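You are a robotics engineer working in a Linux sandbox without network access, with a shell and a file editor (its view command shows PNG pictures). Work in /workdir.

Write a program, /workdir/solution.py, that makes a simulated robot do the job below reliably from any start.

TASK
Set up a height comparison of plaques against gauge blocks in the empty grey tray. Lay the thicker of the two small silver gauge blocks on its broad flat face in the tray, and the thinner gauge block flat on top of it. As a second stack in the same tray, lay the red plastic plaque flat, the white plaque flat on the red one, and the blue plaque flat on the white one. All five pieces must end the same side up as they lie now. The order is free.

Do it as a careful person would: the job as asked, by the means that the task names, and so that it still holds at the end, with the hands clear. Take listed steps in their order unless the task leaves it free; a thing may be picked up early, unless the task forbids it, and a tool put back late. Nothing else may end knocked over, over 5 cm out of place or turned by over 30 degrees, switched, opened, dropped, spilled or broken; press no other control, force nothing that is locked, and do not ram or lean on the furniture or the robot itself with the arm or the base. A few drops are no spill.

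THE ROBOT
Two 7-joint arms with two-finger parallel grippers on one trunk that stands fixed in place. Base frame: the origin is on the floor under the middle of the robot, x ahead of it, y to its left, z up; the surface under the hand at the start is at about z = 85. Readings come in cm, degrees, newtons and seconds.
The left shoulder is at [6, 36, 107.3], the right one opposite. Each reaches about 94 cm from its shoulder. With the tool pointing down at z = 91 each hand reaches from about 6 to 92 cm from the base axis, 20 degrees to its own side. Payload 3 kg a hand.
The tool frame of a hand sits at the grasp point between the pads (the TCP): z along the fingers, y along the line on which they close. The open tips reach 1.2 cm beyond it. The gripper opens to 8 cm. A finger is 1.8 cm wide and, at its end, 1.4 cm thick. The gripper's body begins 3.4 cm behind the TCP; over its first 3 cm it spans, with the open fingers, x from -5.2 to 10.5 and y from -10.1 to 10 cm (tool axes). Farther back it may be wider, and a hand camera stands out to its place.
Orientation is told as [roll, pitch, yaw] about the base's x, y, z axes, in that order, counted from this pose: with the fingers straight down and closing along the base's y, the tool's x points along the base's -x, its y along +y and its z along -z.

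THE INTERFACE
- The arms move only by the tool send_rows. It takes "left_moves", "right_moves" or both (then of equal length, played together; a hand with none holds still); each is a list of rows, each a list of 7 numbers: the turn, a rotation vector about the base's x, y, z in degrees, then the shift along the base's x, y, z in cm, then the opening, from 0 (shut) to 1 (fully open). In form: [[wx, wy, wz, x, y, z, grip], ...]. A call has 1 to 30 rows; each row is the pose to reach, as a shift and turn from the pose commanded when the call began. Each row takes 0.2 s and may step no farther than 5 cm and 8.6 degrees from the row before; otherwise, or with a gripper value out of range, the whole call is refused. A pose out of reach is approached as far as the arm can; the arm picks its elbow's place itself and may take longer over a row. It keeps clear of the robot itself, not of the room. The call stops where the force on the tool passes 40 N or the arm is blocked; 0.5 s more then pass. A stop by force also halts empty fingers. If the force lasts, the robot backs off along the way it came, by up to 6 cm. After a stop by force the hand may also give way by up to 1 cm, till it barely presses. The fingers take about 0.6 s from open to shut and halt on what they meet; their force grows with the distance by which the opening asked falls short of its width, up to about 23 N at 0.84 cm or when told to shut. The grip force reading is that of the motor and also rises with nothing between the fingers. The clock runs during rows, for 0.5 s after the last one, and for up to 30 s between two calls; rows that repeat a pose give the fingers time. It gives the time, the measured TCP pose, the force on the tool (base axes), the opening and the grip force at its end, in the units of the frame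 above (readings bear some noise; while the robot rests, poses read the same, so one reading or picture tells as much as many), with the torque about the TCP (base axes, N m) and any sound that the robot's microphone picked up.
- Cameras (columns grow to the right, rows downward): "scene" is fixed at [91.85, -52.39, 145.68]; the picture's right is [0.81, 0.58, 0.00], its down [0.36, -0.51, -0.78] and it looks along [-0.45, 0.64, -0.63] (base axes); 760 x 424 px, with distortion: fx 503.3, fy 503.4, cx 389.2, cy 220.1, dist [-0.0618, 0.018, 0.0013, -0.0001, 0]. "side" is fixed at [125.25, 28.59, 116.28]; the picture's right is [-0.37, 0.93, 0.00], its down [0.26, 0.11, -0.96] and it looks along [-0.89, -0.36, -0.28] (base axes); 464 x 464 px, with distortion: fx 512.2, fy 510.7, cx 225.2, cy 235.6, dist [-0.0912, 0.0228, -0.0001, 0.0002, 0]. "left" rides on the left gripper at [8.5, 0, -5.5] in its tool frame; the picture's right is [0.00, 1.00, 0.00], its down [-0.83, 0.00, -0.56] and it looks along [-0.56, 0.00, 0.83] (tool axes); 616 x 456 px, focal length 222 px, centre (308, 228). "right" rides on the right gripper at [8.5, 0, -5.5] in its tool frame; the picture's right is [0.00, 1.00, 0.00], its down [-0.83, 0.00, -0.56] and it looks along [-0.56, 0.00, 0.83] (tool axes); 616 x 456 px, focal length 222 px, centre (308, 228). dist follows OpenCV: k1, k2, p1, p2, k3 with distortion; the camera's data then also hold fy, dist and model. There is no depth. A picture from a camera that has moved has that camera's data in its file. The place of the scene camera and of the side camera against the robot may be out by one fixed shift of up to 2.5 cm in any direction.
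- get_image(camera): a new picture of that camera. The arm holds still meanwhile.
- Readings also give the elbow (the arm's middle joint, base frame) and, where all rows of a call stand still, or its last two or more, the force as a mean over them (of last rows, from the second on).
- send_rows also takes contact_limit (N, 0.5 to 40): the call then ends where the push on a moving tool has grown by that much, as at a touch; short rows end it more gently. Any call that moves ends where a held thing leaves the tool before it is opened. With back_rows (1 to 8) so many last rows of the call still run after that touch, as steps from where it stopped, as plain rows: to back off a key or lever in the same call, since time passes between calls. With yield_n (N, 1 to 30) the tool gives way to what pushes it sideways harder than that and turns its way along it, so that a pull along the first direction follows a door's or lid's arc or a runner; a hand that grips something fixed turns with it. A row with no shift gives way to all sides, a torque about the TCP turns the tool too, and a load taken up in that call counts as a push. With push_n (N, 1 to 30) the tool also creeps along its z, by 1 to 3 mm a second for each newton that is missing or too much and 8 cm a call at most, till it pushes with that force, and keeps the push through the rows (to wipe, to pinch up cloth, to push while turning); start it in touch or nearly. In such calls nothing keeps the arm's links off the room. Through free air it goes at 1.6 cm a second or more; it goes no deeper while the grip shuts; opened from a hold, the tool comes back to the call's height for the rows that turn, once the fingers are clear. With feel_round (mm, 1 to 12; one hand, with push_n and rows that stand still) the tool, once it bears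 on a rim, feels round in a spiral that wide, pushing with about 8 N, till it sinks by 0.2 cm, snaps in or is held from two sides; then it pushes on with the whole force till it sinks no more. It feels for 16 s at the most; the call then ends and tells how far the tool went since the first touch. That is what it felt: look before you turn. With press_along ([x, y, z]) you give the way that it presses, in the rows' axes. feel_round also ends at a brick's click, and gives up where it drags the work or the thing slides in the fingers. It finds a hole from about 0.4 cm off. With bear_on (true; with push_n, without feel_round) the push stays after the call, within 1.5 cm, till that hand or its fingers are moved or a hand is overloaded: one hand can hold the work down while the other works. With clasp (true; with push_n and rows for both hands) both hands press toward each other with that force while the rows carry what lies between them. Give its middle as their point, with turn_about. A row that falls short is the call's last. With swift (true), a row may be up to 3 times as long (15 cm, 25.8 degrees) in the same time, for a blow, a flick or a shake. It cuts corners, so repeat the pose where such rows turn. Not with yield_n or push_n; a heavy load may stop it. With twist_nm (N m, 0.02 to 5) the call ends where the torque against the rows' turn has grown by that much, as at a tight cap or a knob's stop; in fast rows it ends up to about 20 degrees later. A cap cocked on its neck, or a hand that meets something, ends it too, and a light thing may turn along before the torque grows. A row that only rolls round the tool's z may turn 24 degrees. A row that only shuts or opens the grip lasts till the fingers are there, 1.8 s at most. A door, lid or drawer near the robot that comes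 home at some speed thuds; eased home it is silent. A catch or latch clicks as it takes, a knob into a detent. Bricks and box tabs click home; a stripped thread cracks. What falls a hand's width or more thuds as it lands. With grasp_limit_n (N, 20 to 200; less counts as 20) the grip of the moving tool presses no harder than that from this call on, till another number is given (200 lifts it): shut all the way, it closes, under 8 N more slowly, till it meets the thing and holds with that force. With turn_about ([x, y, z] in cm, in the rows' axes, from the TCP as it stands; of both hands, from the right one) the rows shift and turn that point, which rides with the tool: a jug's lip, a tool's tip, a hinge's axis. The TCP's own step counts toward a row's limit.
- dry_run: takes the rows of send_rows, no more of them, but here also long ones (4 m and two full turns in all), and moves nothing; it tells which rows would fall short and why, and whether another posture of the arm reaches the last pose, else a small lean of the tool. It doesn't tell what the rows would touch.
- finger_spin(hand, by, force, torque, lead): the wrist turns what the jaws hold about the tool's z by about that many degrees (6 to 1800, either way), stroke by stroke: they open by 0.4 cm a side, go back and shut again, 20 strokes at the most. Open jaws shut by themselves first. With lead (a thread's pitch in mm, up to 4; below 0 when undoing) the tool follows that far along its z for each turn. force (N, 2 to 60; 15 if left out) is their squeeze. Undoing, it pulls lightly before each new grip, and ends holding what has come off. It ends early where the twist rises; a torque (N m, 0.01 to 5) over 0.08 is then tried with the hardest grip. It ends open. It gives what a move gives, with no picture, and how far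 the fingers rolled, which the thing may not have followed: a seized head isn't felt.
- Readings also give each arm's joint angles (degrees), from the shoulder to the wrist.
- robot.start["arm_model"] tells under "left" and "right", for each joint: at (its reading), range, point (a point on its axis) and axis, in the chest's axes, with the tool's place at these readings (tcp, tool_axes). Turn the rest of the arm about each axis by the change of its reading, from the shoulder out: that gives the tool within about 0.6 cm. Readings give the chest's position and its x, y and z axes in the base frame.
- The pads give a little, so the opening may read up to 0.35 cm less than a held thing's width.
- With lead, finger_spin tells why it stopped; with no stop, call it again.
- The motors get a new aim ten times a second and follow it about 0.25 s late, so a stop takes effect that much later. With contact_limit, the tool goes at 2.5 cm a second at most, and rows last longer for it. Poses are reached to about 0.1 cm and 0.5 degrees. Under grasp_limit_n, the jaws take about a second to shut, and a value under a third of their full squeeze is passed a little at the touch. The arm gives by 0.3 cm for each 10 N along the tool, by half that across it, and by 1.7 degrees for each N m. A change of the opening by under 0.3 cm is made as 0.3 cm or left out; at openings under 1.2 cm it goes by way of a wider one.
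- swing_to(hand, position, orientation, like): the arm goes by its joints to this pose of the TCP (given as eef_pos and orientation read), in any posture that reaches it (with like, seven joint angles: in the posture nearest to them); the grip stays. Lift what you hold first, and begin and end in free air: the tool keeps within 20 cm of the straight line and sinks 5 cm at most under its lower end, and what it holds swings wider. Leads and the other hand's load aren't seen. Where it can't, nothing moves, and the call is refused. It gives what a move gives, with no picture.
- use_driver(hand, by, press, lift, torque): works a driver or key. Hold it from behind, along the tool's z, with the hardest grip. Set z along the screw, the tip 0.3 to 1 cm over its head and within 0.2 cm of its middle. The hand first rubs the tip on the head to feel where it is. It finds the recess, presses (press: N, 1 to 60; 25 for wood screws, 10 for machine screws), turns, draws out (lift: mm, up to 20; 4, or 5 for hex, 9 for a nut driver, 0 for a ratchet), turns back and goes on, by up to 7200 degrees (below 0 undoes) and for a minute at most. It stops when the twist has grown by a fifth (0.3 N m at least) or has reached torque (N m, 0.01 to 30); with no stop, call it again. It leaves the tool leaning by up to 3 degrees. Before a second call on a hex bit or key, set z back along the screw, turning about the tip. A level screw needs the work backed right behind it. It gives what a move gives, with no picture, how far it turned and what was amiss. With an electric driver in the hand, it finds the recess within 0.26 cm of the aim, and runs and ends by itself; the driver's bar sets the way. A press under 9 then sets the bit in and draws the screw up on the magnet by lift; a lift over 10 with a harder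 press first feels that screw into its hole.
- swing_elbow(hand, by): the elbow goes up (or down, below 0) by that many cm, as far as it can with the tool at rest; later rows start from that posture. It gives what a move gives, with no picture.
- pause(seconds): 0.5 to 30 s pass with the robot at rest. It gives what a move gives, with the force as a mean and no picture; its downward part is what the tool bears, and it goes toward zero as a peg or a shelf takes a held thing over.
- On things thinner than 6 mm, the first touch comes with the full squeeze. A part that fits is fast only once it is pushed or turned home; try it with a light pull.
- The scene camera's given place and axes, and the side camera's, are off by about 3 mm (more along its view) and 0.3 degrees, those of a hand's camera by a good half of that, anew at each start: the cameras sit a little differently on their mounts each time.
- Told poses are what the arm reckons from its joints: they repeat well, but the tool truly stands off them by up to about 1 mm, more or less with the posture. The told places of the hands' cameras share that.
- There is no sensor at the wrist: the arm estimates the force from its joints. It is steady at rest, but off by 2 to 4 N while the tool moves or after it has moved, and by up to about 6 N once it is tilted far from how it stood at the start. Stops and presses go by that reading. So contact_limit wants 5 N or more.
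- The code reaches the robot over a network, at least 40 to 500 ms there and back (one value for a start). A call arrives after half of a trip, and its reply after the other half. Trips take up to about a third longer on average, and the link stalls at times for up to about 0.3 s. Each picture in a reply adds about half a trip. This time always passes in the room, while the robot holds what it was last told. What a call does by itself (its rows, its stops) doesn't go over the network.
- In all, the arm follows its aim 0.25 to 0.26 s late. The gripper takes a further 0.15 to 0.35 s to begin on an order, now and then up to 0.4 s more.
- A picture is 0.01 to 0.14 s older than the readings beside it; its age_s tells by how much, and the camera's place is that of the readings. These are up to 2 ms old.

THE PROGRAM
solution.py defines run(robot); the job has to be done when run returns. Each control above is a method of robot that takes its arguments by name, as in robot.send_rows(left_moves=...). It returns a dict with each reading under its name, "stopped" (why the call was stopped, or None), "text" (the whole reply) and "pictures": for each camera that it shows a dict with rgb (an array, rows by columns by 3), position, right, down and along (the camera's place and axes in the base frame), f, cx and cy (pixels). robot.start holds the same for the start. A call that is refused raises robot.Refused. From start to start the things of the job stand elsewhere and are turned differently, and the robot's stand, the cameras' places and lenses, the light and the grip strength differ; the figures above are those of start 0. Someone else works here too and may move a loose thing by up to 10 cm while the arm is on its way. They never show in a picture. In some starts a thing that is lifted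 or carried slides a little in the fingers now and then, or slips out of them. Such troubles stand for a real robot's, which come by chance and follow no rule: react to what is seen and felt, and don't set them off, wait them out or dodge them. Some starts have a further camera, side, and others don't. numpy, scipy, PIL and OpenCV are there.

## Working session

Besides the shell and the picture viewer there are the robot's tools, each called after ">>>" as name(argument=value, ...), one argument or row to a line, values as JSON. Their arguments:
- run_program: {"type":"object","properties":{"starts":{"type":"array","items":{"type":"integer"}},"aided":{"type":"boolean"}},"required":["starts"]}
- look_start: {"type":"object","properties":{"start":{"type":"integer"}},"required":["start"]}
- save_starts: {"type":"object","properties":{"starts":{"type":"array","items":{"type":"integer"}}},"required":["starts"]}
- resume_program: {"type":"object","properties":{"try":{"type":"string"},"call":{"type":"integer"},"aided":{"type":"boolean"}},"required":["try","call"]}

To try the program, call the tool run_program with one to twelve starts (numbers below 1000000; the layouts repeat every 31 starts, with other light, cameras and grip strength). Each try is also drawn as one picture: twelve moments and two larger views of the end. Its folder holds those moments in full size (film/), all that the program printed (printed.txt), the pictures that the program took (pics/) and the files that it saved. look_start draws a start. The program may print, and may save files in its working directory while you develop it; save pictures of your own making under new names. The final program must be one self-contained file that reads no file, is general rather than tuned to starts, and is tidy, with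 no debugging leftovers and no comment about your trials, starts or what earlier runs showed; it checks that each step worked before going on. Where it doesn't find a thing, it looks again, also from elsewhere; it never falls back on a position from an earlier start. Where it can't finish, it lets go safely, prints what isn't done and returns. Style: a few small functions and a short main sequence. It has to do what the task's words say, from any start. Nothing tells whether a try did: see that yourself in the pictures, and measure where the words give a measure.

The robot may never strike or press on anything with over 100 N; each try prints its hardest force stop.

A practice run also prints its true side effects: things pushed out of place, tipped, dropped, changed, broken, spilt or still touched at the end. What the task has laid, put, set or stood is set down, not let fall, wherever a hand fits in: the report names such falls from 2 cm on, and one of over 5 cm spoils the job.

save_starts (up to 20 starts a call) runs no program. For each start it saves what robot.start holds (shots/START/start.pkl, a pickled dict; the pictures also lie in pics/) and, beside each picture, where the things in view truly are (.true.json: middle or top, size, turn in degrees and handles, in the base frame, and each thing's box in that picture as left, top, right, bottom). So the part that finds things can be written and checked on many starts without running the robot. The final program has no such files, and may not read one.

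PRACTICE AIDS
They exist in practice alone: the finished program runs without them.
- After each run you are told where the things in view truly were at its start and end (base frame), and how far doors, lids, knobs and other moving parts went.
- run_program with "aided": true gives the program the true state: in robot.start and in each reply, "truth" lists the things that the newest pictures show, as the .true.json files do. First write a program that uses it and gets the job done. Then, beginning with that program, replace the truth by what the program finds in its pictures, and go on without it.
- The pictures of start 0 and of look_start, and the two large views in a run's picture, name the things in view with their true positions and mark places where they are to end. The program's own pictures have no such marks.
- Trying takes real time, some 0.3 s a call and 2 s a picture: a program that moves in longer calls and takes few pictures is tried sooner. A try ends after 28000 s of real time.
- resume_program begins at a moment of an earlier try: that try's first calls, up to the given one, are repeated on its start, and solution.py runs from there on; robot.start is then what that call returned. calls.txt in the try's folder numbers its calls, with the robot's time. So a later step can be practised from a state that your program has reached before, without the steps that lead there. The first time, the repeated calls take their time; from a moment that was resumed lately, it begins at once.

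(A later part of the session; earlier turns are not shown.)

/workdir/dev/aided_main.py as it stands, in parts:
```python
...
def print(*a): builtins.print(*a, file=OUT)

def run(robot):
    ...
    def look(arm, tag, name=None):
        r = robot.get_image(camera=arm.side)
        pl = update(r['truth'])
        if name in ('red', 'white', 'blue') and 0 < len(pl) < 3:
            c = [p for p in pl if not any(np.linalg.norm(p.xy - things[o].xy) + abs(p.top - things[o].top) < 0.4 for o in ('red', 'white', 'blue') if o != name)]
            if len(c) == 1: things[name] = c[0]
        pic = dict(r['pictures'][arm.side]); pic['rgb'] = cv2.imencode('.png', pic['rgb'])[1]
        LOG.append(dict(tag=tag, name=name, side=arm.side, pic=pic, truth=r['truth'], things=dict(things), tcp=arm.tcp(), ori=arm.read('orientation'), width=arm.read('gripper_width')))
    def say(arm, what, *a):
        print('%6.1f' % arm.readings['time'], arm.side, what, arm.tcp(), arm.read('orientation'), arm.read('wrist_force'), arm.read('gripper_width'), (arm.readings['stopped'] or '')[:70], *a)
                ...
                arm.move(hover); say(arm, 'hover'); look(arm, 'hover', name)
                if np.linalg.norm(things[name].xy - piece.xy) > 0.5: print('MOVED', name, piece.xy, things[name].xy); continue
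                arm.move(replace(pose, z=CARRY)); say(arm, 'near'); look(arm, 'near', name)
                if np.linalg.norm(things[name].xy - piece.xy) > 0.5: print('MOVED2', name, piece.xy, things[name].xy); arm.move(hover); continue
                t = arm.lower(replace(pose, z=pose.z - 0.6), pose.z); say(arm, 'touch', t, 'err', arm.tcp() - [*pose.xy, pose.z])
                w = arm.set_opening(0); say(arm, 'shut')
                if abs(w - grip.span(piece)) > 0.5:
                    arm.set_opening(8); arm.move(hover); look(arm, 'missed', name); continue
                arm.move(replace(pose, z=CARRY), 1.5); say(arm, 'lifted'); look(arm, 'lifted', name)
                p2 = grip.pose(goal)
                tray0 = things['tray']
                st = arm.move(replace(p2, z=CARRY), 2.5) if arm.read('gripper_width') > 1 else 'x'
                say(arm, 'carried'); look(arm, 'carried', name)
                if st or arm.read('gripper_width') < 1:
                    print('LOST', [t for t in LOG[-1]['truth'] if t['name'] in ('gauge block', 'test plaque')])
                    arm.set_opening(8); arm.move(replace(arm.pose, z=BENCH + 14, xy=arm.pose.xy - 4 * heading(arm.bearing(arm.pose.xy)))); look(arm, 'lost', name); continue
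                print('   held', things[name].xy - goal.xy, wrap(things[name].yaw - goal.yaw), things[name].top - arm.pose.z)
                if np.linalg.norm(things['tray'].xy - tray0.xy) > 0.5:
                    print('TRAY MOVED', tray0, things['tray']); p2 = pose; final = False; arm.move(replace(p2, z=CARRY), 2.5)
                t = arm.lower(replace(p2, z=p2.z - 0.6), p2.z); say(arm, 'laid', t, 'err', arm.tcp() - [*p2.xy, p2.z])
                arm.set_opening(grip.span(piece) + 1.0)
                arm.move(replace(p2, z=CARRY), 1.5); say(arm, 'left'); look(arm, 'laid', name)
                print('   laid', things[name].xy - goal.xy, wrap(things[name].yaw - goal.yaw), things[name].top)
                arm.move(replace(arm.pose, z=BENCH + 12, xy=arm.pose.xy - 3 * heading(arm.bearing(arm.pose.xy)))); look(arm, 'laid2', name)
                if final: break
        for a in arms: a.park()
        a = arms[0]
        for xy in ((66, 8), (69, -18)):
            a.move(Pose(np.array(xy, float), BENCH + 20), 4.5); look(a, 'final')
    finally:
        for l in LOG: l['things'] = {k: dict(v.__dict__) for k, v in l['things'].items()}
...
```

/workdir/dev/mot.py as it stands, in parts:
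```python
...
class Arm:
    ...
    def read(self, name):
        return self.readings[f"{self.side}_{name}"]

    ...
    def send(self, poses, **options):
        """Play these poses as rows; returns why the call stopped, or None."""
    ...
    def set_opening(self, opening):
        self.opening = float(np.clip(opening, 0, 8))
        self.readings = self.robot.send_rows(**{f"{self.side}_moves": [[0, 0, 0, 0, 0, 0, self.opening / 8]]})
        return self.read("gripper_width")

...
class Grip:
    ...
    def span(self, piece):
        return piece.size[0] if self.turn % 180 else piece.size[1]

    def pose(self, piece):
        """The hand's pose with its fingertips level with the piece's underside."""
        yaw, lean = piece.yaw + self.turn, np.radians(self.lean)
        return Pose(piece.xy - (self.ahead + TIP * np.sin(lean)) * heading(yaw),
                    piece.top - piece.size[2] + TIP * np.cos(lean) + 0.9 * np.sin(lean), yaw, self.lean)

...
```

View /tmp/m.png

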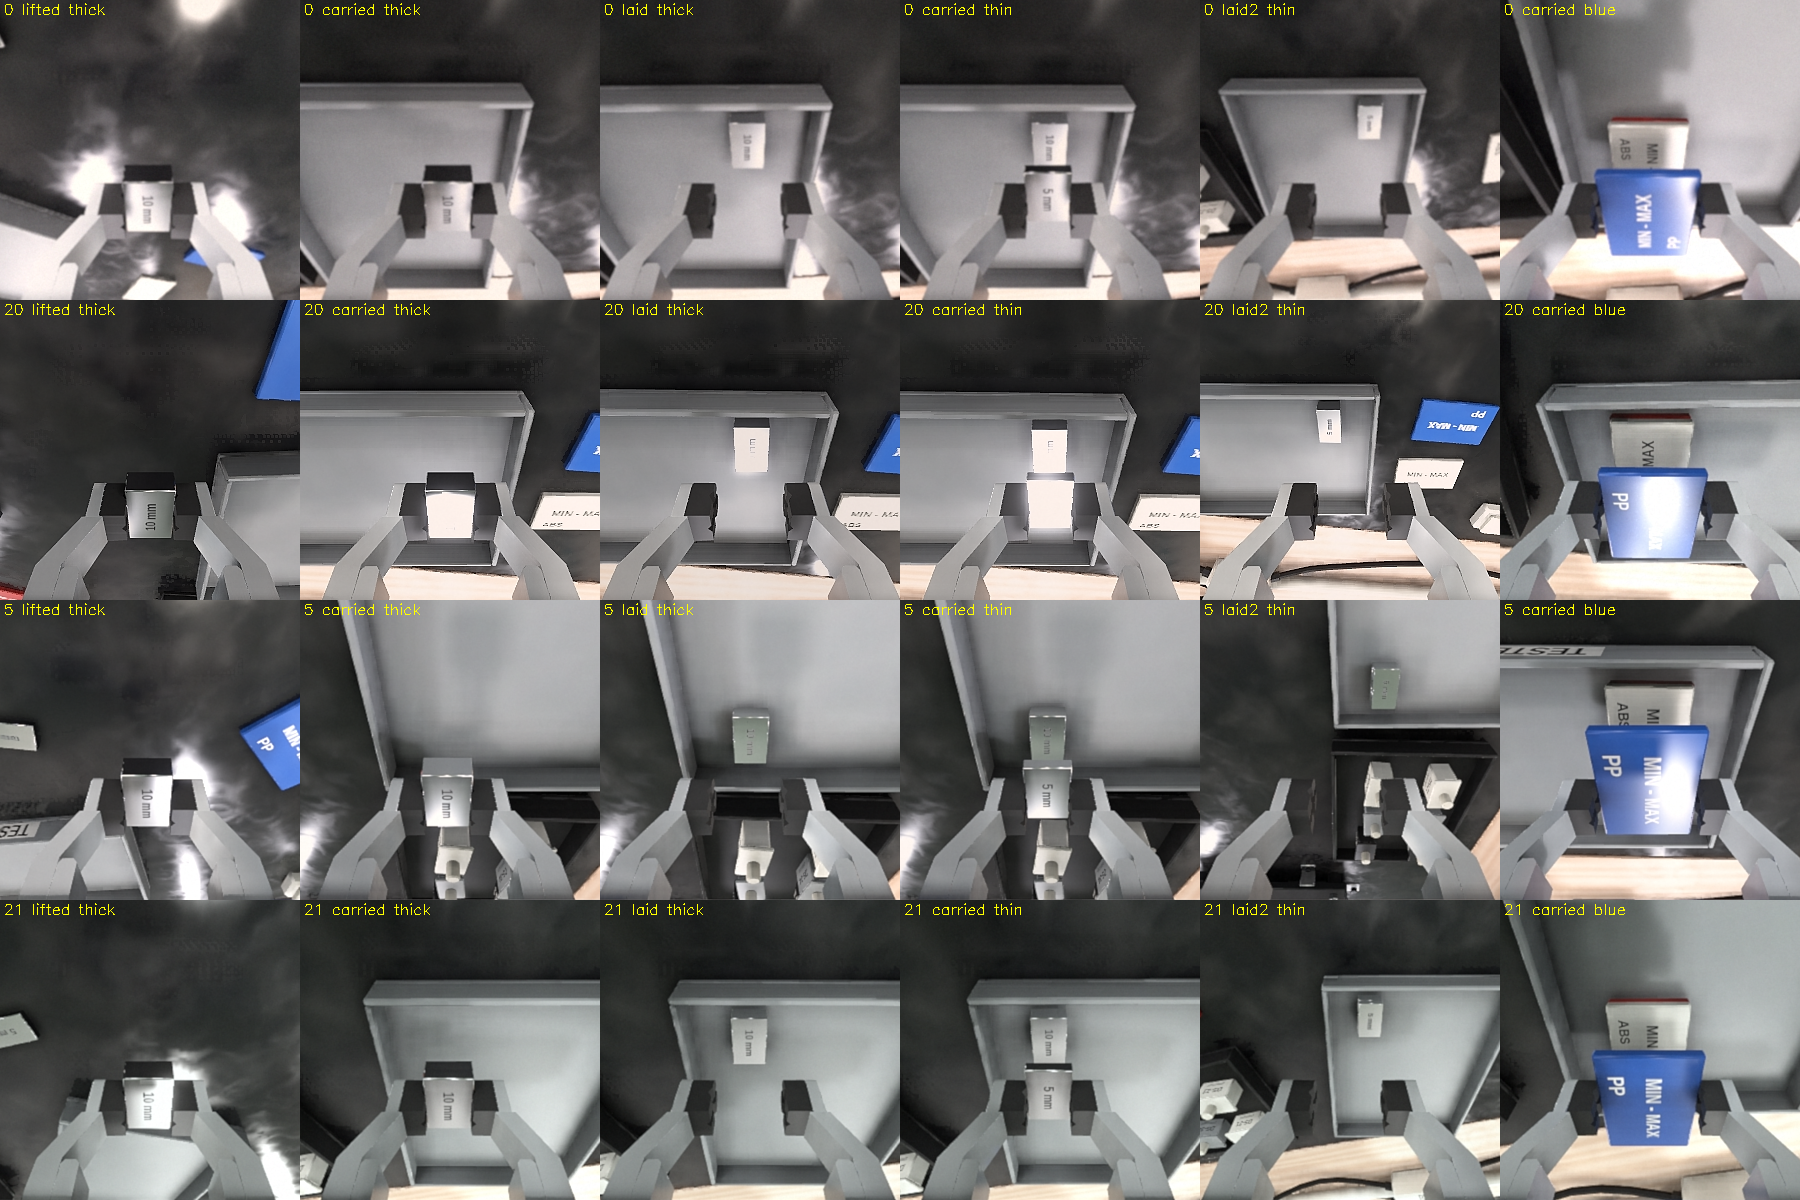

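```bash
cd /workdir/dev && python3 - <<'E'
s=open('aided_main.py').read()
s=s.replace("arm.set_opening(grip.span(piece) + 1.0)","arm.opening = grip.span(piece) + 1.0; arm.send([replace(arm.pose, z=arm.pose.z + 0.12, yaw=arm.read('orientation')[2])] * 4)")
s=s.replace("print('   laid', things[name].xy - goal.xy,","print('   laid', 'tray', things['tray'].xy - tray0.xy, things[name].xy - goal.xy,")
s=s.replace("say(arm, 'lifted'); look(arm, 'lifted', name)","say(arm, 'lifted'); look(arm, 'lifted', name); print('   lift', things[name].xy - piece.xy, things[name].top - arm.pose.z)")
open('aided_main.py','w').write(s)
E
cat vis.py mot.py aided_main.py > ../solution.py
```

```text
(no output)
```

>>> run_program(
  starts=[1,2,8,19,27,30,6,13],
  aided=true,
)

```text
start 1: the program ran to its end; ended at 143 s after 99 calls; force stops 0; side effects: none; picture: runs/006_start1/film.png
truly, at the start (base frame, cm): gauge block middle [55.1, -3.7, 85.5], turned -71.0 degrees; tested sample tray top [76.1, -14.4, 85.4], turned 32.0 degrees; gauge block middle [56.9, -8.9, 85.2], turned 125.0 degrees; test plaque middle [56.5, -25.9, 85.2], turned 116.0 degrees; test plaque middle [70.9, 10.0, 85.2], turned -110.0 degrees; test plaque middle [60.8, 4.7, 85.2], turned 54.0 degrees; thickness gauge zero button middle [75.1, 38.4, 97.6], slid to -0.0 (shut 0.0, open 0.3); white door switch plunger middle [74.0, -36.7, 88.7], slid to -0.0 (shut 0.0, open 0.8); thickness gauge spindle middle [77.0, 40.0, 100.7], slid to -0.0 (shut 0.0, open 3.5); door switch middle [74.0, -36.7, 86.7], turned -95.0 degrees; thickness gauge on button middle [75.1, 41.6, 97.6], slid to -0.0 (shut 0.0, open 0.3); grey door switch plunger middle [74.1, -42.4, 88.7], slid to -0.0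 (shut 0.0, open 0.8); door switch middle [74.1, -42.4, 86.7], turned -85.0 degrees; second white door switch plunger middle [80.7, -36.8, 88.7], slid to -0.0 (shut 0.0, open 0.8); sample tray middle [76.1, -14.4, 86.1], turned 32.0 degrees; door switch middle [80.7, -36.8, 86.7], turned -88.0 degrees
truly, at the end (base frame, cm): gauge block middle [71.9, -21.7, 85.9], turned 33.0 degrees; tested sample tray top [76.1, -14.4, 85.4], turned 31.0 degrees; gauge block middle [72.1, -21.6, 86.6], turned 32.0 degrees; test plaque middle [79.7, -9.0, 85.6], turned 32.0 degrees; test plaque middle [79.9, -9.4, 86.1], turned -148.0 degrees; test plaque middle [79.9, -9.3, 86.6], turned 32.0 degrees; sample tray middle [76.1, -14.4, 86.1], turned 31.0 degrees; white door switch plunger middle [74.0, -36.7, 88.7], slid to -0.0 (shut 0.0, open 0.8); door switch middle [74.0, -36.7, 86.7], turned -95.0 degrees; second white door switch plunger middle [80.7, -36.8, 88.7], slid to -0.0 (shut 0.0, open 0.8); door switch middle [80.7, -36.8, 86.7], turned -88.0 degrees; grey door switch plunger middle [74.1, -42.4, 88.7], slid to -0.0 (shut 0.0, open 0.8); door switch middle [74.1, -42.4, 86.7], turned -85.0 degrees; second grey door switch plunger middle [80.4, -42.6, 88.7], slid to -0.0 (shut 0.0, open 0.8); sample tray middle [77.0, -42.8, 86.1], turned -90.0 degrees; door switch middle [80.4, -42.6, 86.7], turned -98.0 degrees
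truly, parts that move: thickness gauge zero button slides from 0 (shut) to 3 (open) mm: -0 at the start, -0 to -0 on the way, -0 at the end; white door switch plunger slides from 0 (shut) to 8 (open) mm: -0 at the start, -0 to -0 on the way, -0 at the end; thickness gauge spindle slides from 0 (shut) to 35 (open) mm: -0 at the start, -0 to -0 on the way, -0 at the end; thickness gauge on button slides from 0 (shut) to 3 (open) mm: -0 at the start, -0 to -0 on the way, -0 at the end; grey door switch plunger slides from 0 (shut) to 8 (open) mm: -0 at the start, -0 to -0 on the way, -0 at the end; second white door switch plunger slides from 0 (shut) to 8 (open) mm: -0 at the start, -0 to -0 on the way, -0 at the end; black door switch plunger slides from 0 (shut) to 8 (open) mm: -0 at the start, -0 to -0 on the way, -0 at the end; second grey door switch plunger slides from 0 (shut) to 8 (open) mm: -0 at the start, -0 to -0 on the way, -0 at the end

start 2: the program ran to its end; ended at 208 s after 132 calls; force stops 0; side effects: none; picture: runs/006_start2/film.png
truly, at the start (base frame, cm): gauge block middle [58.0, 7.4, 85.5], turned 162.0 degrees; tested sample tray top [81.2, 1.0, 85.4], turned -88.0 degrees; gauge block middle [51.6, 3.1, 85.2], turned -15.0 degrees; test plaque middle [60.3, -6.0, 85.2], turned 55.0 degrees; test plaque middle [77.3, 28.0, 85.2], turned -138.0 degrees; test plaque middle [65.3, 19.3, 85.2], turned -30.0 degrees; thickness gauge spindle middle [77.0, 50.0, 100.7], slid to -0.0 (shut 0.0, open 3.5); white door switch plunger middle [78.2, -17.9, 88.7], slid to -0.0 (shut 0.0, open 0.8); grey door switch plunger middle [78.3, -23.6, 88.7], slid to -0.0 (shut 0.0, open 0.8); black door switch plunger middle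 [77.6, -30.2, 88.7], slid to -0.0 (shut 0.0, open 0.8); door switch middle [78.2, -17.9, 86.7], turned -95.0 degrees; door switch middle [78.3, -23.6, 86.7], turned -85.0 degrees; door switch middle [77.6, -30.2, 86.7], turned -91.0 degrees; second grey door switch plunger middle [84.6, -23.8, 88.7], slid to -0.0 (shut 0.0, open 0.8); second white door switch plunger middle [84.9, -18.0, 88.7], slid to -0.0 (shut 0.0, open 0.8); sample tray middle [81.2, -24.0, 86.1], turned -90.0 degrees
truly, at the end (base frame, cm): gauge block middle [77.0, 8.6, 85.9], turned 92.0 degrees; tested sample tray top [81.2, 1.0, 85.4], turned -88.0 degrees; gauge block middle [77.1, 8.9, 86.6], turned -88.0 degrees; test plaque middle [78.7, -4.8, 85.6], turned 2.0 degrees; test plaque middle [78.7, -4.9, 86.1], turned -178.0 degrees; test plaque middle [78.8, -4.9, 86.6], turned 2.0 degrees; white door switch plunger middle [78.2, -17.9, 88.7], slid to -0.0 (shut 0.0, open 0.8); grey door switch plunger middle [78.3, -23.6, 88.7], slid to -0.0 (shut 0.0, open 0.8); door switch middle [78.2, -17.9, 86.7], turned -95.0 degrees; door switch middle [78.3, -23.6, 86.7], turned -85.0 degrees; black door switch plunger middle [77.6, -30.2, 88.7], slid to -0.0 (shut 0.0, open 0.8); second white door switch plunger middle [84.9, -18.0, 88.7], slid to -0.0 (shut 0.0, open 0.8); second grey door switch plunger middle [84.6, -23.8, 88.7], slid to -0.0 (shut 0.0, open 0.8); door switch middle [77.6, -30.2, 86.7], turned -91.0 degrees; sample tray middle [81.2, -24.0, 86.1], turned -90.0 degrees; door switch middle [84.9, -18.0, 86.7], turned -88.0 degrees
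truly, parts that move: thickness gauge spindle slides from 0 (shut) to 35 (open) mm: -0 at the start, -0 to -0 on the way, -0 at the end; white door switch plunger slides from 0 (shut) to 8 (open) mm: -0 at the start, -0 to -0 on the way, -0 at the end; grey door switch plunger slides from 0 (shut) to 8 (open) mm: -0 at the start, -0 to -0 on the way, -0 at the end; black door switch plunger slides from 0 (shut) to 8 (open) mm: -0 at the start, -0 to -0 on the way, -0 at the end; second grey door switch plunger slides from 0 (shut) to 8 (open) mm: -0 at the start, -0 to -0 on the way, -0 at the end; second white door switch plunger slides from 0 (shut) to 8 (open) mm: -0 at the start, -0 to -0 on the way, -0 at the end; abrader power switch turns from -7 (shut) to 7 (open) degrees: -7 at the start, -7 to -7 on the way, -7 at the end; life tester preset dial turns from 0 (shut) to 120 (open) degrees: 0 at the start, 0 to 0 on the way, 0 at the end

start 8: the program ran to its end; ended at 131 s after 102 calls; force stops 0; side effects: none; picture: runs/006_start8/film.png
truly, at the start (base frame, cm): gauge block middle [61.4, 8.8, 85.5], turned -154.0 degrees; tested sample tray top [80.1, 6.1, 85.4], turned -91.0 degrees; gauge block middle [61.9, 3.1, 85.2], turned -154.0 degrees; test plaque middle [50.3, -11.4, 85.2], turned -41.0 degrees; test plaque middle [74.1, 28.6, 85.2], turned 43.0 degrees; test plaque middle [65.1, 27.1, 85.2], turned 4.0 degrees; white door switch plunger middle [74.0, -13.7, 88.7], slid to -0.0 (shut 0.0, open 0.8); grey door switch plunger middle [74.1, -19.4, 88.7], slid to -0.0 (shut 0.0, open 0.8); door switch middle [74.0, -13.7, 86.7], turned -95.0 degrees; door switch middle [74.1, -19.4, 86.7], turned -85.0 degrees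; black door switch plunger middle [73.4, -26.0, 88.7], slid to -0.0 (shut 0.0, open 0.8); second white door switch plunger middle [80.7, -13.8, 88.7], slid to -0.0 (shut 0.0, open 0.8); door switch middle [73.4, -26.0, 86.7], turned -91.0 degrees; second grey door switch plunger middle [80.4, -19.6, 88.7], slid to -0.0 (shut 0.0, open 0.8); sample tray middle [77.0, -19.8, 86.1], turned -90.0 degrees; door switch middle [80.7, -13.8, 86.7], turned -88.0 degrees
truly, at the end (base frame, cm): gauge block middle [76.3, 13.8, 85.9], turned -91.0 degrees; tested sample tray top [80.1, 6.1, 85.4], turned -91.0 degrees; gauge block middle [76.4, 13.9, 86.6], turned -91.0 degrees; test plaque middle [77.4, 0.4, 85.6], turned -2.0 degrees; test plaque middle [77.4, 0.5, 86.1], turned -3.0 degrees; test plaque middle [77.4, 0.6, 86.6], turned -4.0 degrees; grey door switch plunger middle [74.1, -19.4, 88.7], slid to -0.0 (shut 0.0, open 0.8); white door switch plunger middle [74.0, -13.7, 88.7], slid to -0.0 (shut 0.0, open 0.8); black door switch plunger middle [73.4, -26.0, 88.7], slid to -0.0 (shut 0.0, open 0.8); door switch middle [74.1, -19.4, 86.7], turned -85.0 degrees; door switch middle [74.0, -13.7, 86.7], turned -95.0 degrees; second grey door switch plunger middle [80.4, -19.6, 88.7], slid to -0.0 (shut 0.0, open 0.8); door switch middle [73.4, -26.0, 86.7], turned -91.0 degrees; second white door switch plunger middle [80.7, -13.8, 88.7], slid to -0.0 (shut 0.0, open 0.8); sample tray middle [77.0, -19.8, 86.1], turned -90.0 degrees; door switch middle [80.4, -19.6, 86.7], turned -98.0 degrees
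truly, parts that move: white door switch plunger slides from 0 (shut) to 8 (open) mm: -0 at the start, -0 to -0 on the way, -0 at the end; grey door switch plunger slides from 0 (shut) to 8 (open) mm: -0 at the start, -0 to -0 on the way, -0 at the end; black door switch plunger slides from 0 (shut) to 8 (open) mm: -0 at the start, -0 to -0 on the way, -0 at the end; second white door switch plunger slides from 0 (shut) to 8 (open) mm: -0 at the start, -0 to -0 on the way, -0 at the end; second grey door switch plunger slides from 0 (shut) to 8 (open) mm: -0 at the start, -0 to -0 on the way, -0 at the end; second black door switch plunger slides from 0 (shut) to 8 (open) mm: -0 at the start, -0 to -0 on the way, -0 at the end; abrader power switch turns from -7 (shut) to 7 (open) degrees: -7 at the start, -7 to -7 on the way, -7 at the end; life tester preset dial turns from 0 (shut) to 120 (open) degrees: 0 at the start, 0 to 0 on the way, 0 at the end

start 19: the program ran to its end; ended at 144 s after 95 calls; force stops 0; side effects: none; picture: runs/006_start19/film.png
truly, at the start (base frame, cm): gauge block middle [52.2, -3.5, 85.5], turned -166.0 degrees; tested sample tray top [76.2, -9.0, 85.4], turned -88.0 degrees; gauge block middle [52.9, -7.6, 85.2], turned 180.0 degrees; test plaque middle [50.8, -17.0, 85.2], turned -4.0 degrees; test plaque middle [72.6, 7.9, 85.2], turned -177.0 degrees; test plaque middle [64.6, 17.7, 85.2], turned 78.0 degrees; thickness gauge spindle middle [72.0, 40.0, 100.7], slid to -0.0 (shut 0.0, open 3.5); white door switch plunger middle [73.2, -27.9, 88.7], slid to -0.0 (shut 0.0, open 0.8); thickness gauge middle [75.0, 40.0, 93.7], turned -90.0 degrees; door switch middle [73.2, -27.9, 86.7], turned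 -95.0 degrees; grey door switch plunger middle [73.3, -33.6, 88.7], slid to -0.0 (shut 0.0, open 0.8); door switch middle [73.3, -33.6, 86.7], turned -85.0 degrees; second white door switch plunger middle [79.9, -28.0, 88.7], slid to -0.0 (shut 0.0, open 0.8); sample tray middle [76.2, -9.0, 86.1], turned -88.0 degrees; black door switch plunger middle [72.6, -40.2, 88.7], slid to -0.0 (shut 0.0, open 0.8); door switch middle [79.9, -28.0, 86.7], turned -88.0 degrees
truly, at the end (base frame, cm): gauge block middle [72.0, -1.6, 85.9], turned -87.0 degrees; tested sample tray top [76.2, -9.0, 85.4], turned -88.0 degrees; gauge block middle [72.0, -1.7, 86.6], turned -87.0 degrees; test plaque middle [73.7, -14.8, 85.6], turned -88.0 degrees; test plaque middle [73.7, -15.0, 86.1], turned -88.0 degrees; test plaque middle [73.8, -15.0, 86.6], turned -87.0 degrees; white door switch plunger middle [73.2, -27.9, 88.7], slid to -0.0 (shut 0.0, open 0.8); door switch middle [73.2, -27.9, 86.7], turned -95.0 degrees; second white door switch plunger middle [79.9, -28.0, 88.7], slid to -0.0 (shut 0.0, open 0.8); sample tray middle [76.2, -9.0, 86.1], turned -88.0 degrees; grey door switch plunger middle [73.3, -33.6, 88.7], slid to -0.0 (shut 0.0, open 0.8); door switch middle [79.9, -28.0, 86.7], turned -88.0 degrees; door switch middle [73.3, -33.6, 86.7], turned -85.0 degrees; second grey door switch plunger middle [79.6, -33.8, 88.7], slid to -0.0 (shut 0.0, open 0.8); sample tray middle [76.2, -34.0, 86.1], turned -90.0 degrees; door switch middle [79.6, -33.8, 86.7], turned -98.0 degrees
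truly, parts that move: thickness gauge spindle slides from 0 (shut) to 35 (open) mm: -0 at the start, -0 to -0 on the way, -0 at the end; white door switch plunger slides from 0 (shut) to 8 (open) mm: -0 at the start, -0 to -0 on the way, -0 at the end; grey door switch plunger slides from 0 (shut) to 8 (open) mm: -0 at the start, -0 to -0 on the way, -0 at the end; second white door switch plunger slides from 0 (shut) to 8 (open) mm: -0 at the start, -0 to -0 on the way, -0 at the end; black door switch plunger slides from 0 (shut) to 8 (open) mm: -0 at the start, -0 to -0 on the way, -0 at the end; second grey door switch plunger slides from 0 (shut) to 8 (open) mm: -0 at the start, -0 to -0 on the way, -0 at the end; thickness gauge zero button slides from 0 (shut) to 3 (open) mm: -0 at the start, -0 to -0 on the way, -0 at the end; thickness gauge on button slides from 0 (shut) to 3 (open) mm: -0 at the start, -0 to -0 on the way, -0 at the end

start 27: the program ran to its end; ended at 146 s after 95 calls; force stops 0; side effects: none; picture: runs/006_start27/film.png
truly, at the start (base frame, cm): gauge block middle [67.3, 7.7, 85.5], turned -94.0 degrees; tested sample tray top [82.0, -0.5, 85.4], turned -88.0 degrees; gauge block middle [57.0, 0.9, 85.2], turned 171.0 degrees; test plaque middle [53.9, -13.9, 85.2], turned -14.0 degrees; test plaque middle [79.8, 16.9, 85.2], turned 20.0 degrees; test plaque middle [69.5, 22.6, 85.2], turned 32.0 degrees; thickness gauge zero button middle [80.1, 43.4, 97.6], slid to -0.0 (shut 0.0, open 0.3); thickness gauge spindle middle [82.0, 45.0, 100.7], slid to -0.0 (shut 0.0, open 3.5); thickness gauge on button middle [80.1, 46.6, 97.6], slid to -0.0 (shut 0.0, open 0.3); white door switch plunger middle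 [79.0, -19.4, 88.7], slid to -0.0 (shut 0.0, open 0.8); door switch middle [79.0, -19.4, 86.7], turned -95.0 degrees; grey door switch plunger middle [79.1, -25.1, 88.7], slid to -0.0 (shut 0.0, open 0.8); door switch middle [79.1, -25.1, 86.7], turned -85.0 degrees; black door switch plunger middle [78.4, -31.7, 88.7], slid to -0.0 (shut 0.0, open 0.8); abrader power switch middle [58.2, 62.6, 91.1], turned to -7.0 degrees (shut -7.0, open 7.0); second white door switch plunger middle [85.7, -19.5, 88.7], slid to -0.0 (shut 0.0, open 0.8)
truly, at the end (base frame, cm): gauge block middle [77.8, -7.7, 85.9], turned -178.0 degrees; tested sample tray top [82.0, -0.5, 85.4], turned -88.0 degrees; gauge block middle [77.8, -7.8, 86.6], turned -178.0 degrees; test plaque middle [79.0, 5.1, 85.6], turned 2.0 degrees; test plaque middle [79.0, 5.1, 86.1], turned 2.0 degrees; test plaque middle [79.0, 5.0, 86.6], turned 2.0 degrees; white door switch plunger middle [79.0, -19.4, 88.7], slid to -0.0 (shut 0.0, open 0.8); grey door switch plunger middle [79.1, -25.1, 88.7], slid to -0.0 (shut 0.0, open 0.8); door switch middle [79.0, -19.4, 86.7], turned -95.0 degrees; door switch middle [79.1, -25.1, 86.7], turned -85.0 degrees; second white door switch plunger middle [85.7, -19.5, 88.7], slid to -0.0 (shut 0.0, open 0.8); black door switch plunger middle [78.4, -31.7, 88.7], slid to -0.0 (shut 0.0, open 0.8); second grey door switch plunger middle [85.4, -25.3, 88.7], slid to -0.0 (shut 0.0, open 0.8); sample tray middle [82.0, -25.5, 86.1], turned -90.0 degrees; door switch middle [85.7, -19.5, 86.7], turned -88.0 degrees; door switch middle [78.4, -31.7, 86.7], turned -91.0 degrees
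truly, parts that move: thickness gauge zero button slides from 0 (shut) to 3 (open) mm: -0 at the start, -0 to -0 on the way, -0 at the end; thickness gauge spindle slides from 0 (shut) to 35 (open) mm: -0 at the start, -0 to -0 on the way, -0 at the end; thickness gauge on button slides from 0 (shut) to 3 (open) mm: -0 at the start, -0 to -0 on the way, -0 at the end; white door switch plunger slides from 0 (shut) to 8 (open) mm: -0 at the start, -0 to -0 on the way, -0 at the end; grey door switch plunger slides from 0 (shut) to 8 (open) mm: -0 at the start, -0 to -0 on the way, -0 at the end; black door switch plunger slides from 0 (shut) to 8 (open) mm: -0 at the start, -0 to -0 on the way, -0 at the end; abrader power switch turns from -7 (shut) to 7 (open) degrees: -7 at the start, -7 to -7 on the way, -7 at the end; second white door switch plunger slides from 0 (shut) to 8 (open) mm: -0 at the start, -0 to -0 on the way, -0 at the end

start 30: the program ran to its end; ended at 165 s after 96 calls; force stops 0; side effects: none; picture: runs/006_start30/film.png
truly, at the start (base frame, cm): gauge block middle [64.3, -11.1, 85.5], turned 167.0 degrees; tested sample tray top [82.0, -17.7, 85.4], turned -88.0 degrees; gauge block middle [59.0, -20.2, 85.2], turned -120.0 degrees; test plaque middle [62.3, -27.5, 85.2], turned -147.0 degrees; test plaque middle [78.6, 4.7, 85.2], turned 64.0 degrees; test plaque middle [68.6, 6.7, 85.2], turned -92.0 degrees; thickness gauge spindle middle [82.0, 40.0, 100.7], slid to -0.0 (shut 0.0, open 3.5); thickness gauge on button middle [80.1, 41.6, 97.6], slid to -0.0 (shut 0.0, open 0.3); lamp module middle [89.0, 14.3, 86.1], turned -90.0 degrees; thickness gauge middle [85.0, 40.0, 93.7], turned -90.0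 degrees; white door switch plunger middle [79.0, -36.6, 88.7], slid to -0.0 (shut 0.0, open 0.8); door switch middle [79.0, -36.6, 86.7], turned -95.0 degrees; grey door switch plunger middle [79.1, -42.3, 88.7], slid to -0.0 (shut 0.0, open 0.8); sample tray middle [82.0, -17.7, 86.1], turned -88.0 degrees; door switch middle [79.1, -42.3, 86.7], turned -85.0 degrees; island bench switches drawer middle [60.8, -18.6, 68.9], slid to 0.0 (shut 0.0, open 42.0)
truly, at the end (base frame, cm): gauge block middle [77.7, -10.4, 85.9], turned -88.0 degrees; tested sample tray top [82.0, -17.7, 85.4], turned -88.0 degrees; gauge block middle [77.7, -10.5, 86.6], turned -88.0 degrees; test plaque middle [79.4, -23.6, 85.6], turned -88.0 degrees; test plaque middle [79.3, -23.7, 86.1], turned -88.0 degrees; test plaque middle [79.3, -23.9, 86.6], turned -88.0 degrees; sample tray middle [82.0, -17.7, 86.1], turned -88.0 degrees; white door switch plunger middle [79.0, -36.6, 88.7], slid to -0.0 (shut 0.0, open 0.8); door switch middle [79.0, -36.6, 86.7], turned -95.0 degrees; second white door switch plunger middle [85.7, -36.7, 88.7], slid to -0.0 (shut 0.0, open 0.8); door switch middle [85.7, -36.7, 86.7], turned -88.0 degrees; grey door switch plunger middle [79.1, -42.3, 88.7], slid to -0.0 (shut 0.0, open 0.8); door switch middle [79.1, -42.3, 86.7], turned -85.0 degrees; second grey door switch plunger middle [85.4, -42.5, 88.7], slid to -0.0 (shut 0.0, open 0.8); sample tray middle [82.0, -42.7, 86.1], turned -90.0 degrees; door switch middle [85.4, -42.5, 86.7], turned -98.0 degrees
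truly, parts that move: thickness gauge spindle slides from 0 (shut) to 35 (open) mm: -0 at the start, -0 to -0 on the way, -0 at the end; thickness gauge on button slides from 0 (shut) to 3 (open) mm: -0 at the start, -0 to -0 on the way, -0 at the end; white door switch plunger slides from 0 (shut) to 8 (open) mm: -0 at the start, -0 to -0 on the way, -0 at the end; grey door switch plunger slides from 0 (shut) to 8 (open) mm: -0 at the start, -0 to -0 on the way, -0 at the end; island bench switches drawer slides from 0 (shut) to 420 (open) mm: 0 at the start, 0 to 0 on the way, 0 at the end; abrader power switch turns from -7 (shut) to 7 (open) degrees: -7 at the start, -7 to -7 on the way, -7 at the end; abrader rubs dial turns from 0 (shut) to 70 (open) degrees: -0 at the start, -0 to -0 on the way, -0 at the end; abrader supply reel turns from 0 (shut) to 360 (open) degrees: 0 at the start, 0 to 0 on the way, 0 at the end

start 6: the program ran to its end; ended at 252 s after 158 calls; force stops 0; side effects: none; picture: runs/006_start6/film.png
truly, at the start (base frame, cm): gauge block middle [54.4, -0.8, 85.5], turned -51.0 degrees; tested sample tray top [79.4, -15.8, 85.4], turned -89.0 degrees; gauge block middle [53.1, -14.2, 85.2], turned 164.0 degrees; test plaque middle [50.6, -21.8, 85.2], turned 146.0 degrees; test plaque middle [77.7, 11.4, 85.2], turned -98.0 degrees; test plaque middle [60.4, 4.2, 85.2], turned -79.0 degrees; white door switch plunger middle [74.0, -35.9, 88.7], slid to -0.0 (shut 0.0, open 0.8); door switch middle [74.0, -35.9, 86.7], turned -95.0 degrees; grey door switch plunger middle [74.1, -41.6, 88.7], slid to -0.0 (shut 0.0, open 0.8); door switch middle [74.1, -41.6, 86.7], turned -85.0 degrees; black door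 switch plunger middle [73.4, -48.2, 88.7], slid to -0.0 (shut 0.0, open 0.8); door switch middle [73.4, -48.2, 86.7], turned -91.0 degrees; sample tray middle [77.0, -42.0, 86.1], turned -90.0 degrees; second white door switch plunger middle [80.7, -36.0, 88.7], slid to -0.0 (shut 0.0, open 0.8); thickness gauge spindle middle [77.0, 40.0, 100.7], slid to -0.0 (shut 0.0, open 3.5); second grey door switch plunger middle [80.4, -41.8, 88.7], slid to -0.0 (shut 0.0, open 0.8)
truly, at the end (base frame, cm): gauge block middle [75.3, -8.2, 85.9], turned 91.0 degrees; tested sample tray top [79.4, -15.8, 85.4], turned -89.0 degrees; gauge block middle [75.2, -8.1, 86.6], turned -89.0 degrees; test plaque middle [76.7, -21.5, 85.6], turned -89.0 degrees; test plaque middle [76.6, -21.6, 86.1], turned -89.0 degrees; test plaque middle [76.7, -21.7, 86.6], turned -89.0 degrees; sample tray middle [79.4, -15.8, 86.1], turned -89.0 degrees; white door switch plunger middle [74.0, -35.9, 88.7], slid to -0.0 (shut 0.0, open 0.8); door switch middle [74.0, -35.9, 86.7], turned -95.0 degrees; second white door switch plunger middle [80.7, -36.0, 88.7], slid to -0.0 (shut 0.0, open 0.8); door switch middle [80.7, -36.0, 86.7], turned -88.0 degrees; grey door switch plunger middle [74.1, -41.6, 88.7], slid to -0.0 (shut 0.0, open 0.8); door switch middle [74.1, -41.6, 86.7], turned -85.0 degrees; second grey door switch plunger middle [80.4, -41.8, 88.7], slid to -0.0 (shut 0.0, open 0.8); sample tray middle [77.0, -42.0, 86.1], turned -90.0 degrees; door switch middle [80.4, -41.8, 86.7], turned -98.0 degrees
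truly, parts that move: white door switch plunger slides from 0 (shut) to 8 (open) mm: -0 at the start, -0 to -0 on the way, -0 at the end; grey door switch plunger slides from 0 (shut) to 8 (open) mm: -0 at the start, -0 to -0 on the way, -0 at the end; black door switch plunger slides from 0 (shut) to 8 (open) mm: -0 at the start, -0 to -0 on the way, -0 at the end; second white door switch plunger slides from 0 (shut) to 8 (open) mm: -0 at the start, -0 to -0 on the way, -0 at the end; thickness gauge spindle slides from 0 (shut) to 35 (open) mm: -0 at the start, -0 to -0 on the way, -0 at the end; second grey door switch plunger slides from 0 (shut) to 8 (open) mm: -0 at the start, -0 to -0 on the way, -0 at the end; abrader power switch turns from -7 (shut) to 7 (open) degrees: -7 at the start, -7 to -7 on the way, -7 at the end; abrader rubs dial turns from 0 (shut) to 70 (open) degrees: -0 at the start, -0 to -0 on the way, -0 at the end

start 13: the program ran to its end; ended at 140 s after 94 calls; force stops 0; side effects: none; picture: runs/006_start13/film.png
truly, at the start (base frame, cm): gauge block middle [47.7, 2.6, 85.5], turned -119.0 degrees; tested sample tray top [73.0, -8.9, 85.4], turned -167.0 degrees; gauge block middle [51.5, -13.3, 85.2], turned 71.0 degrees; test plaque middle [54.4, -21.6, 85.2], turned -166.0 degrees; test plaque middle [76.1, 9.1, 85.2], turned 28.0 degrees; test plaque middle [66.7, 13.0, 85.2], turned -55.0 degrees; white door switch plunger middle [74.0, -29.3, 88.7], slid to -0.0 (shut 0.0, open 0.8); grey door switch plunger middle [74.1, -35.0, 88.7], slid to -0.0 (shut 0.0, open 0.8); door switch middle [74.0, -29.3, 86.7], turned -95.0 degrees; door switch middle [74.1, -35.0, 86.7], turned -85.0 degrees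; black door switch plunger middle [73.4, -41.6, 88.7], slid to -0.0 (shut 0.0, open 0.8); door switch middle [73.4, -41.6, 86.7], turned -91.0 degrees; sample tray middle [77.0, -35.4, 86.1], turned -90.0 degrees; thickness gauge spindle middle [77.0, 45.0, 100.7], slid to -0.0 (shut 0.0, open 3.5); second white door switch plunger middle [80.7, -29.4, 88.7], slid to -0.0 (shut 0.0, open 0.8); second grey door switch plunger middle [80.4, -35.2, 88.7], slid to -0.0 (shut 0.0, open 0.8)
truly, at the end (base frame, cm): gauge block middle [64.8, -6.7, 85.9], turned -167.0 degrees; tested sample tray top [73.0, -8.9, 85.4], turned -167.0 degrees; gauge block middle [64.7, -6.7, 86.6], turned 13.0 degrees; test plaque middle [79.3, -10.4, 85.6], turned -77.0 degrees; test plaque middle [79.2, -10.4, 86.1], turned 103.0 degrees; test plaque middle [79.3, -10.4, 86.6], turned -77.0 degrees; white door switch plunger middle [74.0, -29.3, 88.7], slid to -0.0 (shut 0.0, open 0.8); sample tray middle [73.0, -8.9, 86.1], turned -167.0 degrees; door switch middle [74.0, -29.3, 86.7], turned -95.0 degrees; second white door switch plunger middle [80.7, -29.4, 88.7], slid to -0.0 (shut 0.0, open 0.8); grey door switch plunger middle [74.1, -35.0, 88.7], slid to -0.0 (shut 0.0, open 0.8); door switch middle [80.7, -29.4, 86.7], turned -88.0 degrees; door switch middle [74.1, -35.0, 86.7], turned -85.0 degrees; second grey door switch plunger middle [80.4, -35.2, 88.7], slid to -0.0 (shut 0.0, open 0.8); sample tray middle [77.0, -35.4, 86.1], turned -90.0 degrees; door switch middle [80.4, -35.2, 86.7], turned -98.0 degrees
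truly, parts that move: white door switch plunger slides from 0 (shut) to 8 (open) mm: -0 at the start, -0 to -0 on the way, -0 at the end; grey door switch plunger slides from 0 (shut) to 8 (open) mm: -0 at the start, -0 to -0 on the way, -0 at the end; black door switch plunger slides from 0 (shut) to 8 (open) mm: -0 at the start, -0 to -0 on the way, -0 at the end; thickness gauge spindle slides from 0 (shut) to 35 (open) mm: -0 at the start, -0 to -0 on the way, -0 at the end; second white door switch plunger slides from 0 (shut) to 8 (open) mm: -0 at the start, -0 to -0 on the way, -0 at the end; second grey door switch plunger slides from 0 (shut) to 8 (open) mm: -0 at the start, -0 to -0 on the way, -0 at the end; abrader power switch turns from -7 (shut) to 7 (open) degrees: -7 at the start, -7 to -7 on the way, -7 at the end; abrader rubs dial turns from 0 (shut) to 70 (open) degrees: -0 at the start, -0 to -0 on the way, -0 at the end
```

```bash
cd /workdir/runs; for s in 1 2 8 19 27 30 6 13; do echo == $s; grep 'PLAN\|MOVED\|LOST\|held\|   laid\|  lift ' 006_start$s/log.txt | sed 's/Grip.*//; s/   */ /g' | tr '\n' ' ' | sed 's/PLAN/\n/g' | cut -c1-260; echo; done; grep -h -B3 -A3 LOST 006*/log.txt | cut -c1-700 | head -30
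```

```text
== 1

 thick right 0.0   lift [0. 0.] -0.10999999999999943  held [ 0.08 -0.01] 0.0 -0.29000000000000625  laid tray [0. 0.] [0.08 0.09] 0.0 86.4 
 thin right 0.0  MOVED2 thin [56.9 -8.9] [47.6 -7.4] 
 thin right 0.0   lift [-0.1 0. ] -0.7199999999999989  held [0.1 0. ] 0.0 -0.8900000000000006  laid tray [0. 0.] [0.2 0.1] 0.0 86.9 
 red right 0.3   lift [0. 0.] -0.6600000000000108  held [-0.06 -0.01] 1.0 -0.5900000000000034  laid tray [0. 0.] [ 0.04 -0.01] 1.0 85.9 
 white right 1.2   lift [0. 0.] -0.6500000000000057  held [0.1 0.1] 0.0 -0.6500000000000057  laid tray [0. 0.] [0. 0.] 0.0 86.4 
 blue right 0.3   lift [0.1 0. ] -0.6200000000000045  held [0. 0.] 0.0 -0.5799999999999983  laid tray [0. 0.] [ 0.3 -0.3] -1.0 86.9 

== 2

 thick left 0.0   lift [0. 0.1] -0.23999999999999488  held [0.06 0.09] 0.0 -0.45999999999999375  laid tray [0. 0.] [0.06 0.19] 0.0 86.4 
 thin left 0.0   lift [-0.1 0.1] -0.8299999999999983  held [0.1 0.1] 0.0 -0.9199999999999875  55.5 left laid [77.04 8.67 88.32] [-0.1, 0.1, -87.8] [-0.7, 0.9, 1.0] 0.0 stopped in row 5 (left hand): the held thing left the tool; the comman True err [0.04 0.07 0
 red right 0.7   lift [0.1 0.2] -0.7399999999999949  held [-0. -0.06] 0.0 -0.6400000000000006  laid tray [0. 0.] [0.1 0.04] 0.0 85.9 
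 white left 5.0   lift [-0.1 0. ] -0.8299999999999983  held [0. 0.] 0.0 -0.8199999999999932  laid tray [0. 0.] [0. 0.] 0.0 85.5 
 white right 0.8   lift [0. 0.] -0.7000000000000028  held [0. 0.] -1.0 -0.8799999999999955  laid tray [0. 0.] [ 0. -0.1] 0.0 86.4 
 blue left 5.0   lift [0. 0.] -0.8099999999999881  held [0. 0.1] -1.0 -0.7999999999999972  laid tray [0. 0.] [0. 0.] 0.0 85.5 
 blue right 0.7   lift [ 0.1 -0.1] -0.769999999999996  held [0. 0.] -1.0 -0.7399999999999949  laid tray [0. 0.] [0.1 0. ] 0.0 86.9 

== 8

 thick left 0.0   lift [0. 0.1] -0.20999999999999375  held [-0.03 0.08] 0.0 -0.18000000000000682  laid tray [0. 0.] [0.07 0.08] 0.0 86.4 
 thin left 0.0   lift [0. 0.1] -0.710000000000008  held [0. 0.] 0.0 -0.6600000000000108  laid tray [0. 0.] [0.1 0.1] 0.0 86.9 
 red left 1.1   lift [0. 0.] -0.7000000000000028  held [-0. 0.1] -1.0 -0.7399999999999949  laid tray [0. 0.] [0.1 0. ] -1.0 85.9 
 white left 1.3  MOVED2 white [74.1 28.6] [73. 34.2] 
 white left 1.2  MOVED white [73. 34.2] [72.5 36.6] 
 white left 1.2   lift [-0.1 0.1] -0.6899999999999977  held [0. 0.1] -1.0 -0.7400000000000091  laid tray [0. 0.] [0.1 0.1] -1.0 86.4 
 blue left 1.2   lift [0. 0.] -0.6900000000000119  held [0. 0.1] -1.0 -0.7099999999999937  laid tray [0. 0.] [0. 0.1] -1.0 86.9 

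== 19

 thick right 2.7   lift [-0.1 -0.1] -0.23000000000000398  held [ 0.06 -0.11] 1.0 -0.25  laid tray [0. 0.] [ 0.06 -0.01] 1.0 86.4 
 thin right 0.0   lift [-0.1 0. ] -0.75  held [ 0.1 -0.1] -1.0 -0.6099999999999994  laid tray [0. 0.] [ 0. -0.1] 0.0 86.9 
 red right 0.0   lift [0. 0.] -0.6600000000000108  held [ 0.05 -0.01] 0.0 -0.7000000000000028  laid tray [0. 0.] [ 0.05 -0.01] 0.0 85.9 
 white right 1.3   lift [0. 0.] -0.7600000000000051  held [0.1 0. ] 0.0 -0.7099999999999937  laid tray [0. 0.] [ 0. -0.1] 0.0 86.4 
 blue right 1.2   lift [0. 0.] -0.7099999999999937  held [0. 0.] 1.0 -0.710000000000008  laid tray [0. 0.] [0.1 0. ] 1.0 86.9 

== 27

 thick right 0.0   lift [0. 0.1] -0.28000000000000114  held [0.1 0.05] 0.0 -0.25  laid tray [0. 0.] [ 0.1 -0.05] 0.0 86.4 
 thin right 0.1   lift [-0.1 0. ] -0.7199999999999989  held [-0.1 0. ] 0.0 -1.0100000000000051  laid tray [0. 0.] [-0.1 -0.1] 0.0 86.9 
 red left 0.9   lift [0. 0.] -0.75  held [-0.1 -0.05] 0.0 -0.75  laid tray [0. 0.] [-0. -0.05] 0.0 85.9 
 white left 0.9   lift [0. 0.] -0.75  held [-0.1 -0.1] 1.0 -0.75  laid tray [0. 0.] [ 0. -0.1] 0.0 86.4 
 blue left 0.9   lift [-0.1 -0.1] -0.7600000000000051  held [0. 0.] 0.0 -0.6400000000000006  laid tray [0. 0.] [0. 0.] 0.0 86.9 

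== 30

 thick right 0.0   lift [-0.1 -0.2] -0.2600000000000051  held [ 0.06 -0.21] -1.0 -0.20999999999999375  laid tray [0. 0.] [-0.04 -0.11] 0.0 86.4 
 thin right 0.0   lift [ 0. -0.1] -0.7800000000000011  held [-0.1 -0.1] -1.0 -0.6700000000000017  laid tray [0. 0.] [ 0. -0.1] 0.0 86.9 
 red right 0.0   lift [ 0. -0.1] -0.7399999999999949  held [-0.05 0.09] -1.0 -0.7700000000000102  laid tray [-0.1 0. ] [-0.05 -0.01] 0.0 85.9 
 white right 5.5   lift [0. 0.] -0.7999999999999972  held [ 0.1 -0.2] 0.0 -0.730000000000004  laid tray [0. 0.] [-0.1 -0.2] 0.0 86.4 
 blue right 0.0   lift [0. 0.] -0.7399999999999949  held [-0.1 0. ] 0.0 -0.769999999999996  laid tray [0.1 0. ] [ 0. -0.1] 0.0 86.9 

== 6

 thick right 0.0   lift [-0.1 0. ] -0.25  held [0.03 0.12] 0.0 -0.28000000000000114  laid tray [0. 0.] [0.03 0.12] 0.0 86.4 
 thin right 0.0  MOVED2 thin [ 53.1 -14.2] [ 57.7 -18.1] 
 thin right 0.0  MOVED thin [ 57.7 -18.1] [ 59.1 -19.3] 
 thin right 0.0   lift [-0.1 0. ] -0.7000000000000028  held [0. 0.1] 0.0 -0.7700000000000102  laid tray [0. 0.] [-0.1 0.1] 0.0 86.9 
 red right 0.0   lift [0. 0.] -0.7600000000000051  held [-0.05 0.05] -1.0 -0.7800000000000011  laid tray [0. 0.] [-0.05 0.15] 0.0 85.9 
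 white left 5.0  
 white left 5.0   lift [0. 0.1] -0.7000000000000028  held [-0.1 0. ] 0.0 -0.7700000000000102  laid tray [0. 0.] [0. 0.] 0.0 85.5 
 white right 0.0   lift [0. 0.] -0.7800000000000011  158.5 right carried [ 73.71 -18.96 90.83] [-0.1, 0.1, -73.1] [-0.4, -0.5, 0.4] 0.0 stopped in row 10 (right hand): the held thing left the tool; the comm LOST [{'name': 'gauge block', 'centre': [75.3, -8.2, 
 white right 6.8   lift [-0.1 0. ] -0.7399999999999949  held [-0.1 0.1] 0.0 -0.7600000000000051  laid tray [0. 0.] [ 0. -0.1] 0.0 85.5 
 white right 0.0   lift [0. 0.] -0.7600000000000051  held [ 0. -0.1] 0.0 -1.019999999999996  laid tray [0. 0.] [-0.1 -0.1] 0.0 86.4 
 blue right 0.0   lift [-0.1 -0.1] -0.730000000000004  held [ 0. -0.1] 0.0 -0.980000000000004  laid tray [0. 0.] [ 0.1 -0.1] 0.0 86.9 

== 13

 thick right 0.0   lift [0.1 0. ] -0.2600000000000051  held [-0.04 0. ] 0.0 -0.23999999999999488  laid tray [0. 0.] [-0.04 0. ] 0.0 86.4 
 thin right 0.0   lift [0. 0.] -0.75  held [0. 0.] 0.0 -0.730000000000004  laid tray [0. 0.] [0. 0.] 0.0 86.9 
 red right 0.2   lift [-0.1 0. ] -0.7399999999999949  held [0.07 0.03] 0.0 -0.710000000000008  laid tray [0. 0.] [-0.03 -0.07] 0.0 85.9 
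 white right 4.8   lift [0. 0.] -0.8499999999999943  held [0. 0.] 0.0 -0.7099999999999937  laid tray [0. 0.] [0.1 0. ] 0.0 86.4 
 blue right 0.7   lift [0. 0.] -0.769999999999996  held [0. 0.] 0.0 -0.6300000000000097  laid tray [0. 0.] [0. 0.] 0.0 86.9 

 155.3 right lifted [60.01 -8.05 90.68] [0.2, -0.1, 0.0] [0.9, -0.1, -0.8] 4.39 
   lift [0. 0.] -0.7800000000000011
 158.5 right carried [ 73.71 -18.96  90.83] [-0.1, 0.1, -73.1] [-0.4, -0.5, 0.4] 0.0 stopped in row 10 (right hand): the held thing left the tool; the comm
LOST [{'name': 'gauge block', 'centre': [75.3, -8.2, 85.9], 'size': [3.5, 2.0, 1.0], 'yaw': 91.0, 'tilt': 0, 'foot_top_z': [85.4, 86.4]}, {'name': 'gauge block', 'centre': [75.2, -8.1, 86.6], 'size': [3.5, 2.0, 0.5], 'yaw': -89.0, 'tilt': 0, 'foot_top_z': [86.4, 86.9]}, {'name': 'test plaque', 'centre': [76.7, -21.5, 85.6], 'size': [7.0, 4.5, 0.5], 'yaw': -89.0, 'tilt': 0, 'foot_top_z': [85.4, 85.9]}, {'name': 'test plaque', 'centre': [68.2, -16.7, 85.2], 'size': [7.0, 4.5, 0.5], 'yaw': -74.0, 'tilt': 0, 'foot_top_z': [85.0, 85.5]}, {'name': 'test plaque', 'centre': [60.4, 4.2, 85.2], 'size': [7.0, 4.5, 0.5], 'yaw': -79.0, 'tilt': 0, 'foot_top_z': [85.0, 85.5]}]
PLAN white right 6.8 Grip(turn=90, ahead=0.6749999999999999, lean=0) Box(xy=array([60., -8.]), yaw=0, top=85.5, size=(7.0, 4.5, 0.5)) False
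 166.2 right hover [ 67.64 -16.88  95.31] [-0.1, 0.0, 16.4] [0.0, 0.2, -0.6] 7.99 
 167.8 right near [ 67.51 -16.9   90.74] [0.3, -0.1, 15.7] [-0.8, 1.3, 0.1] 7.99 
```

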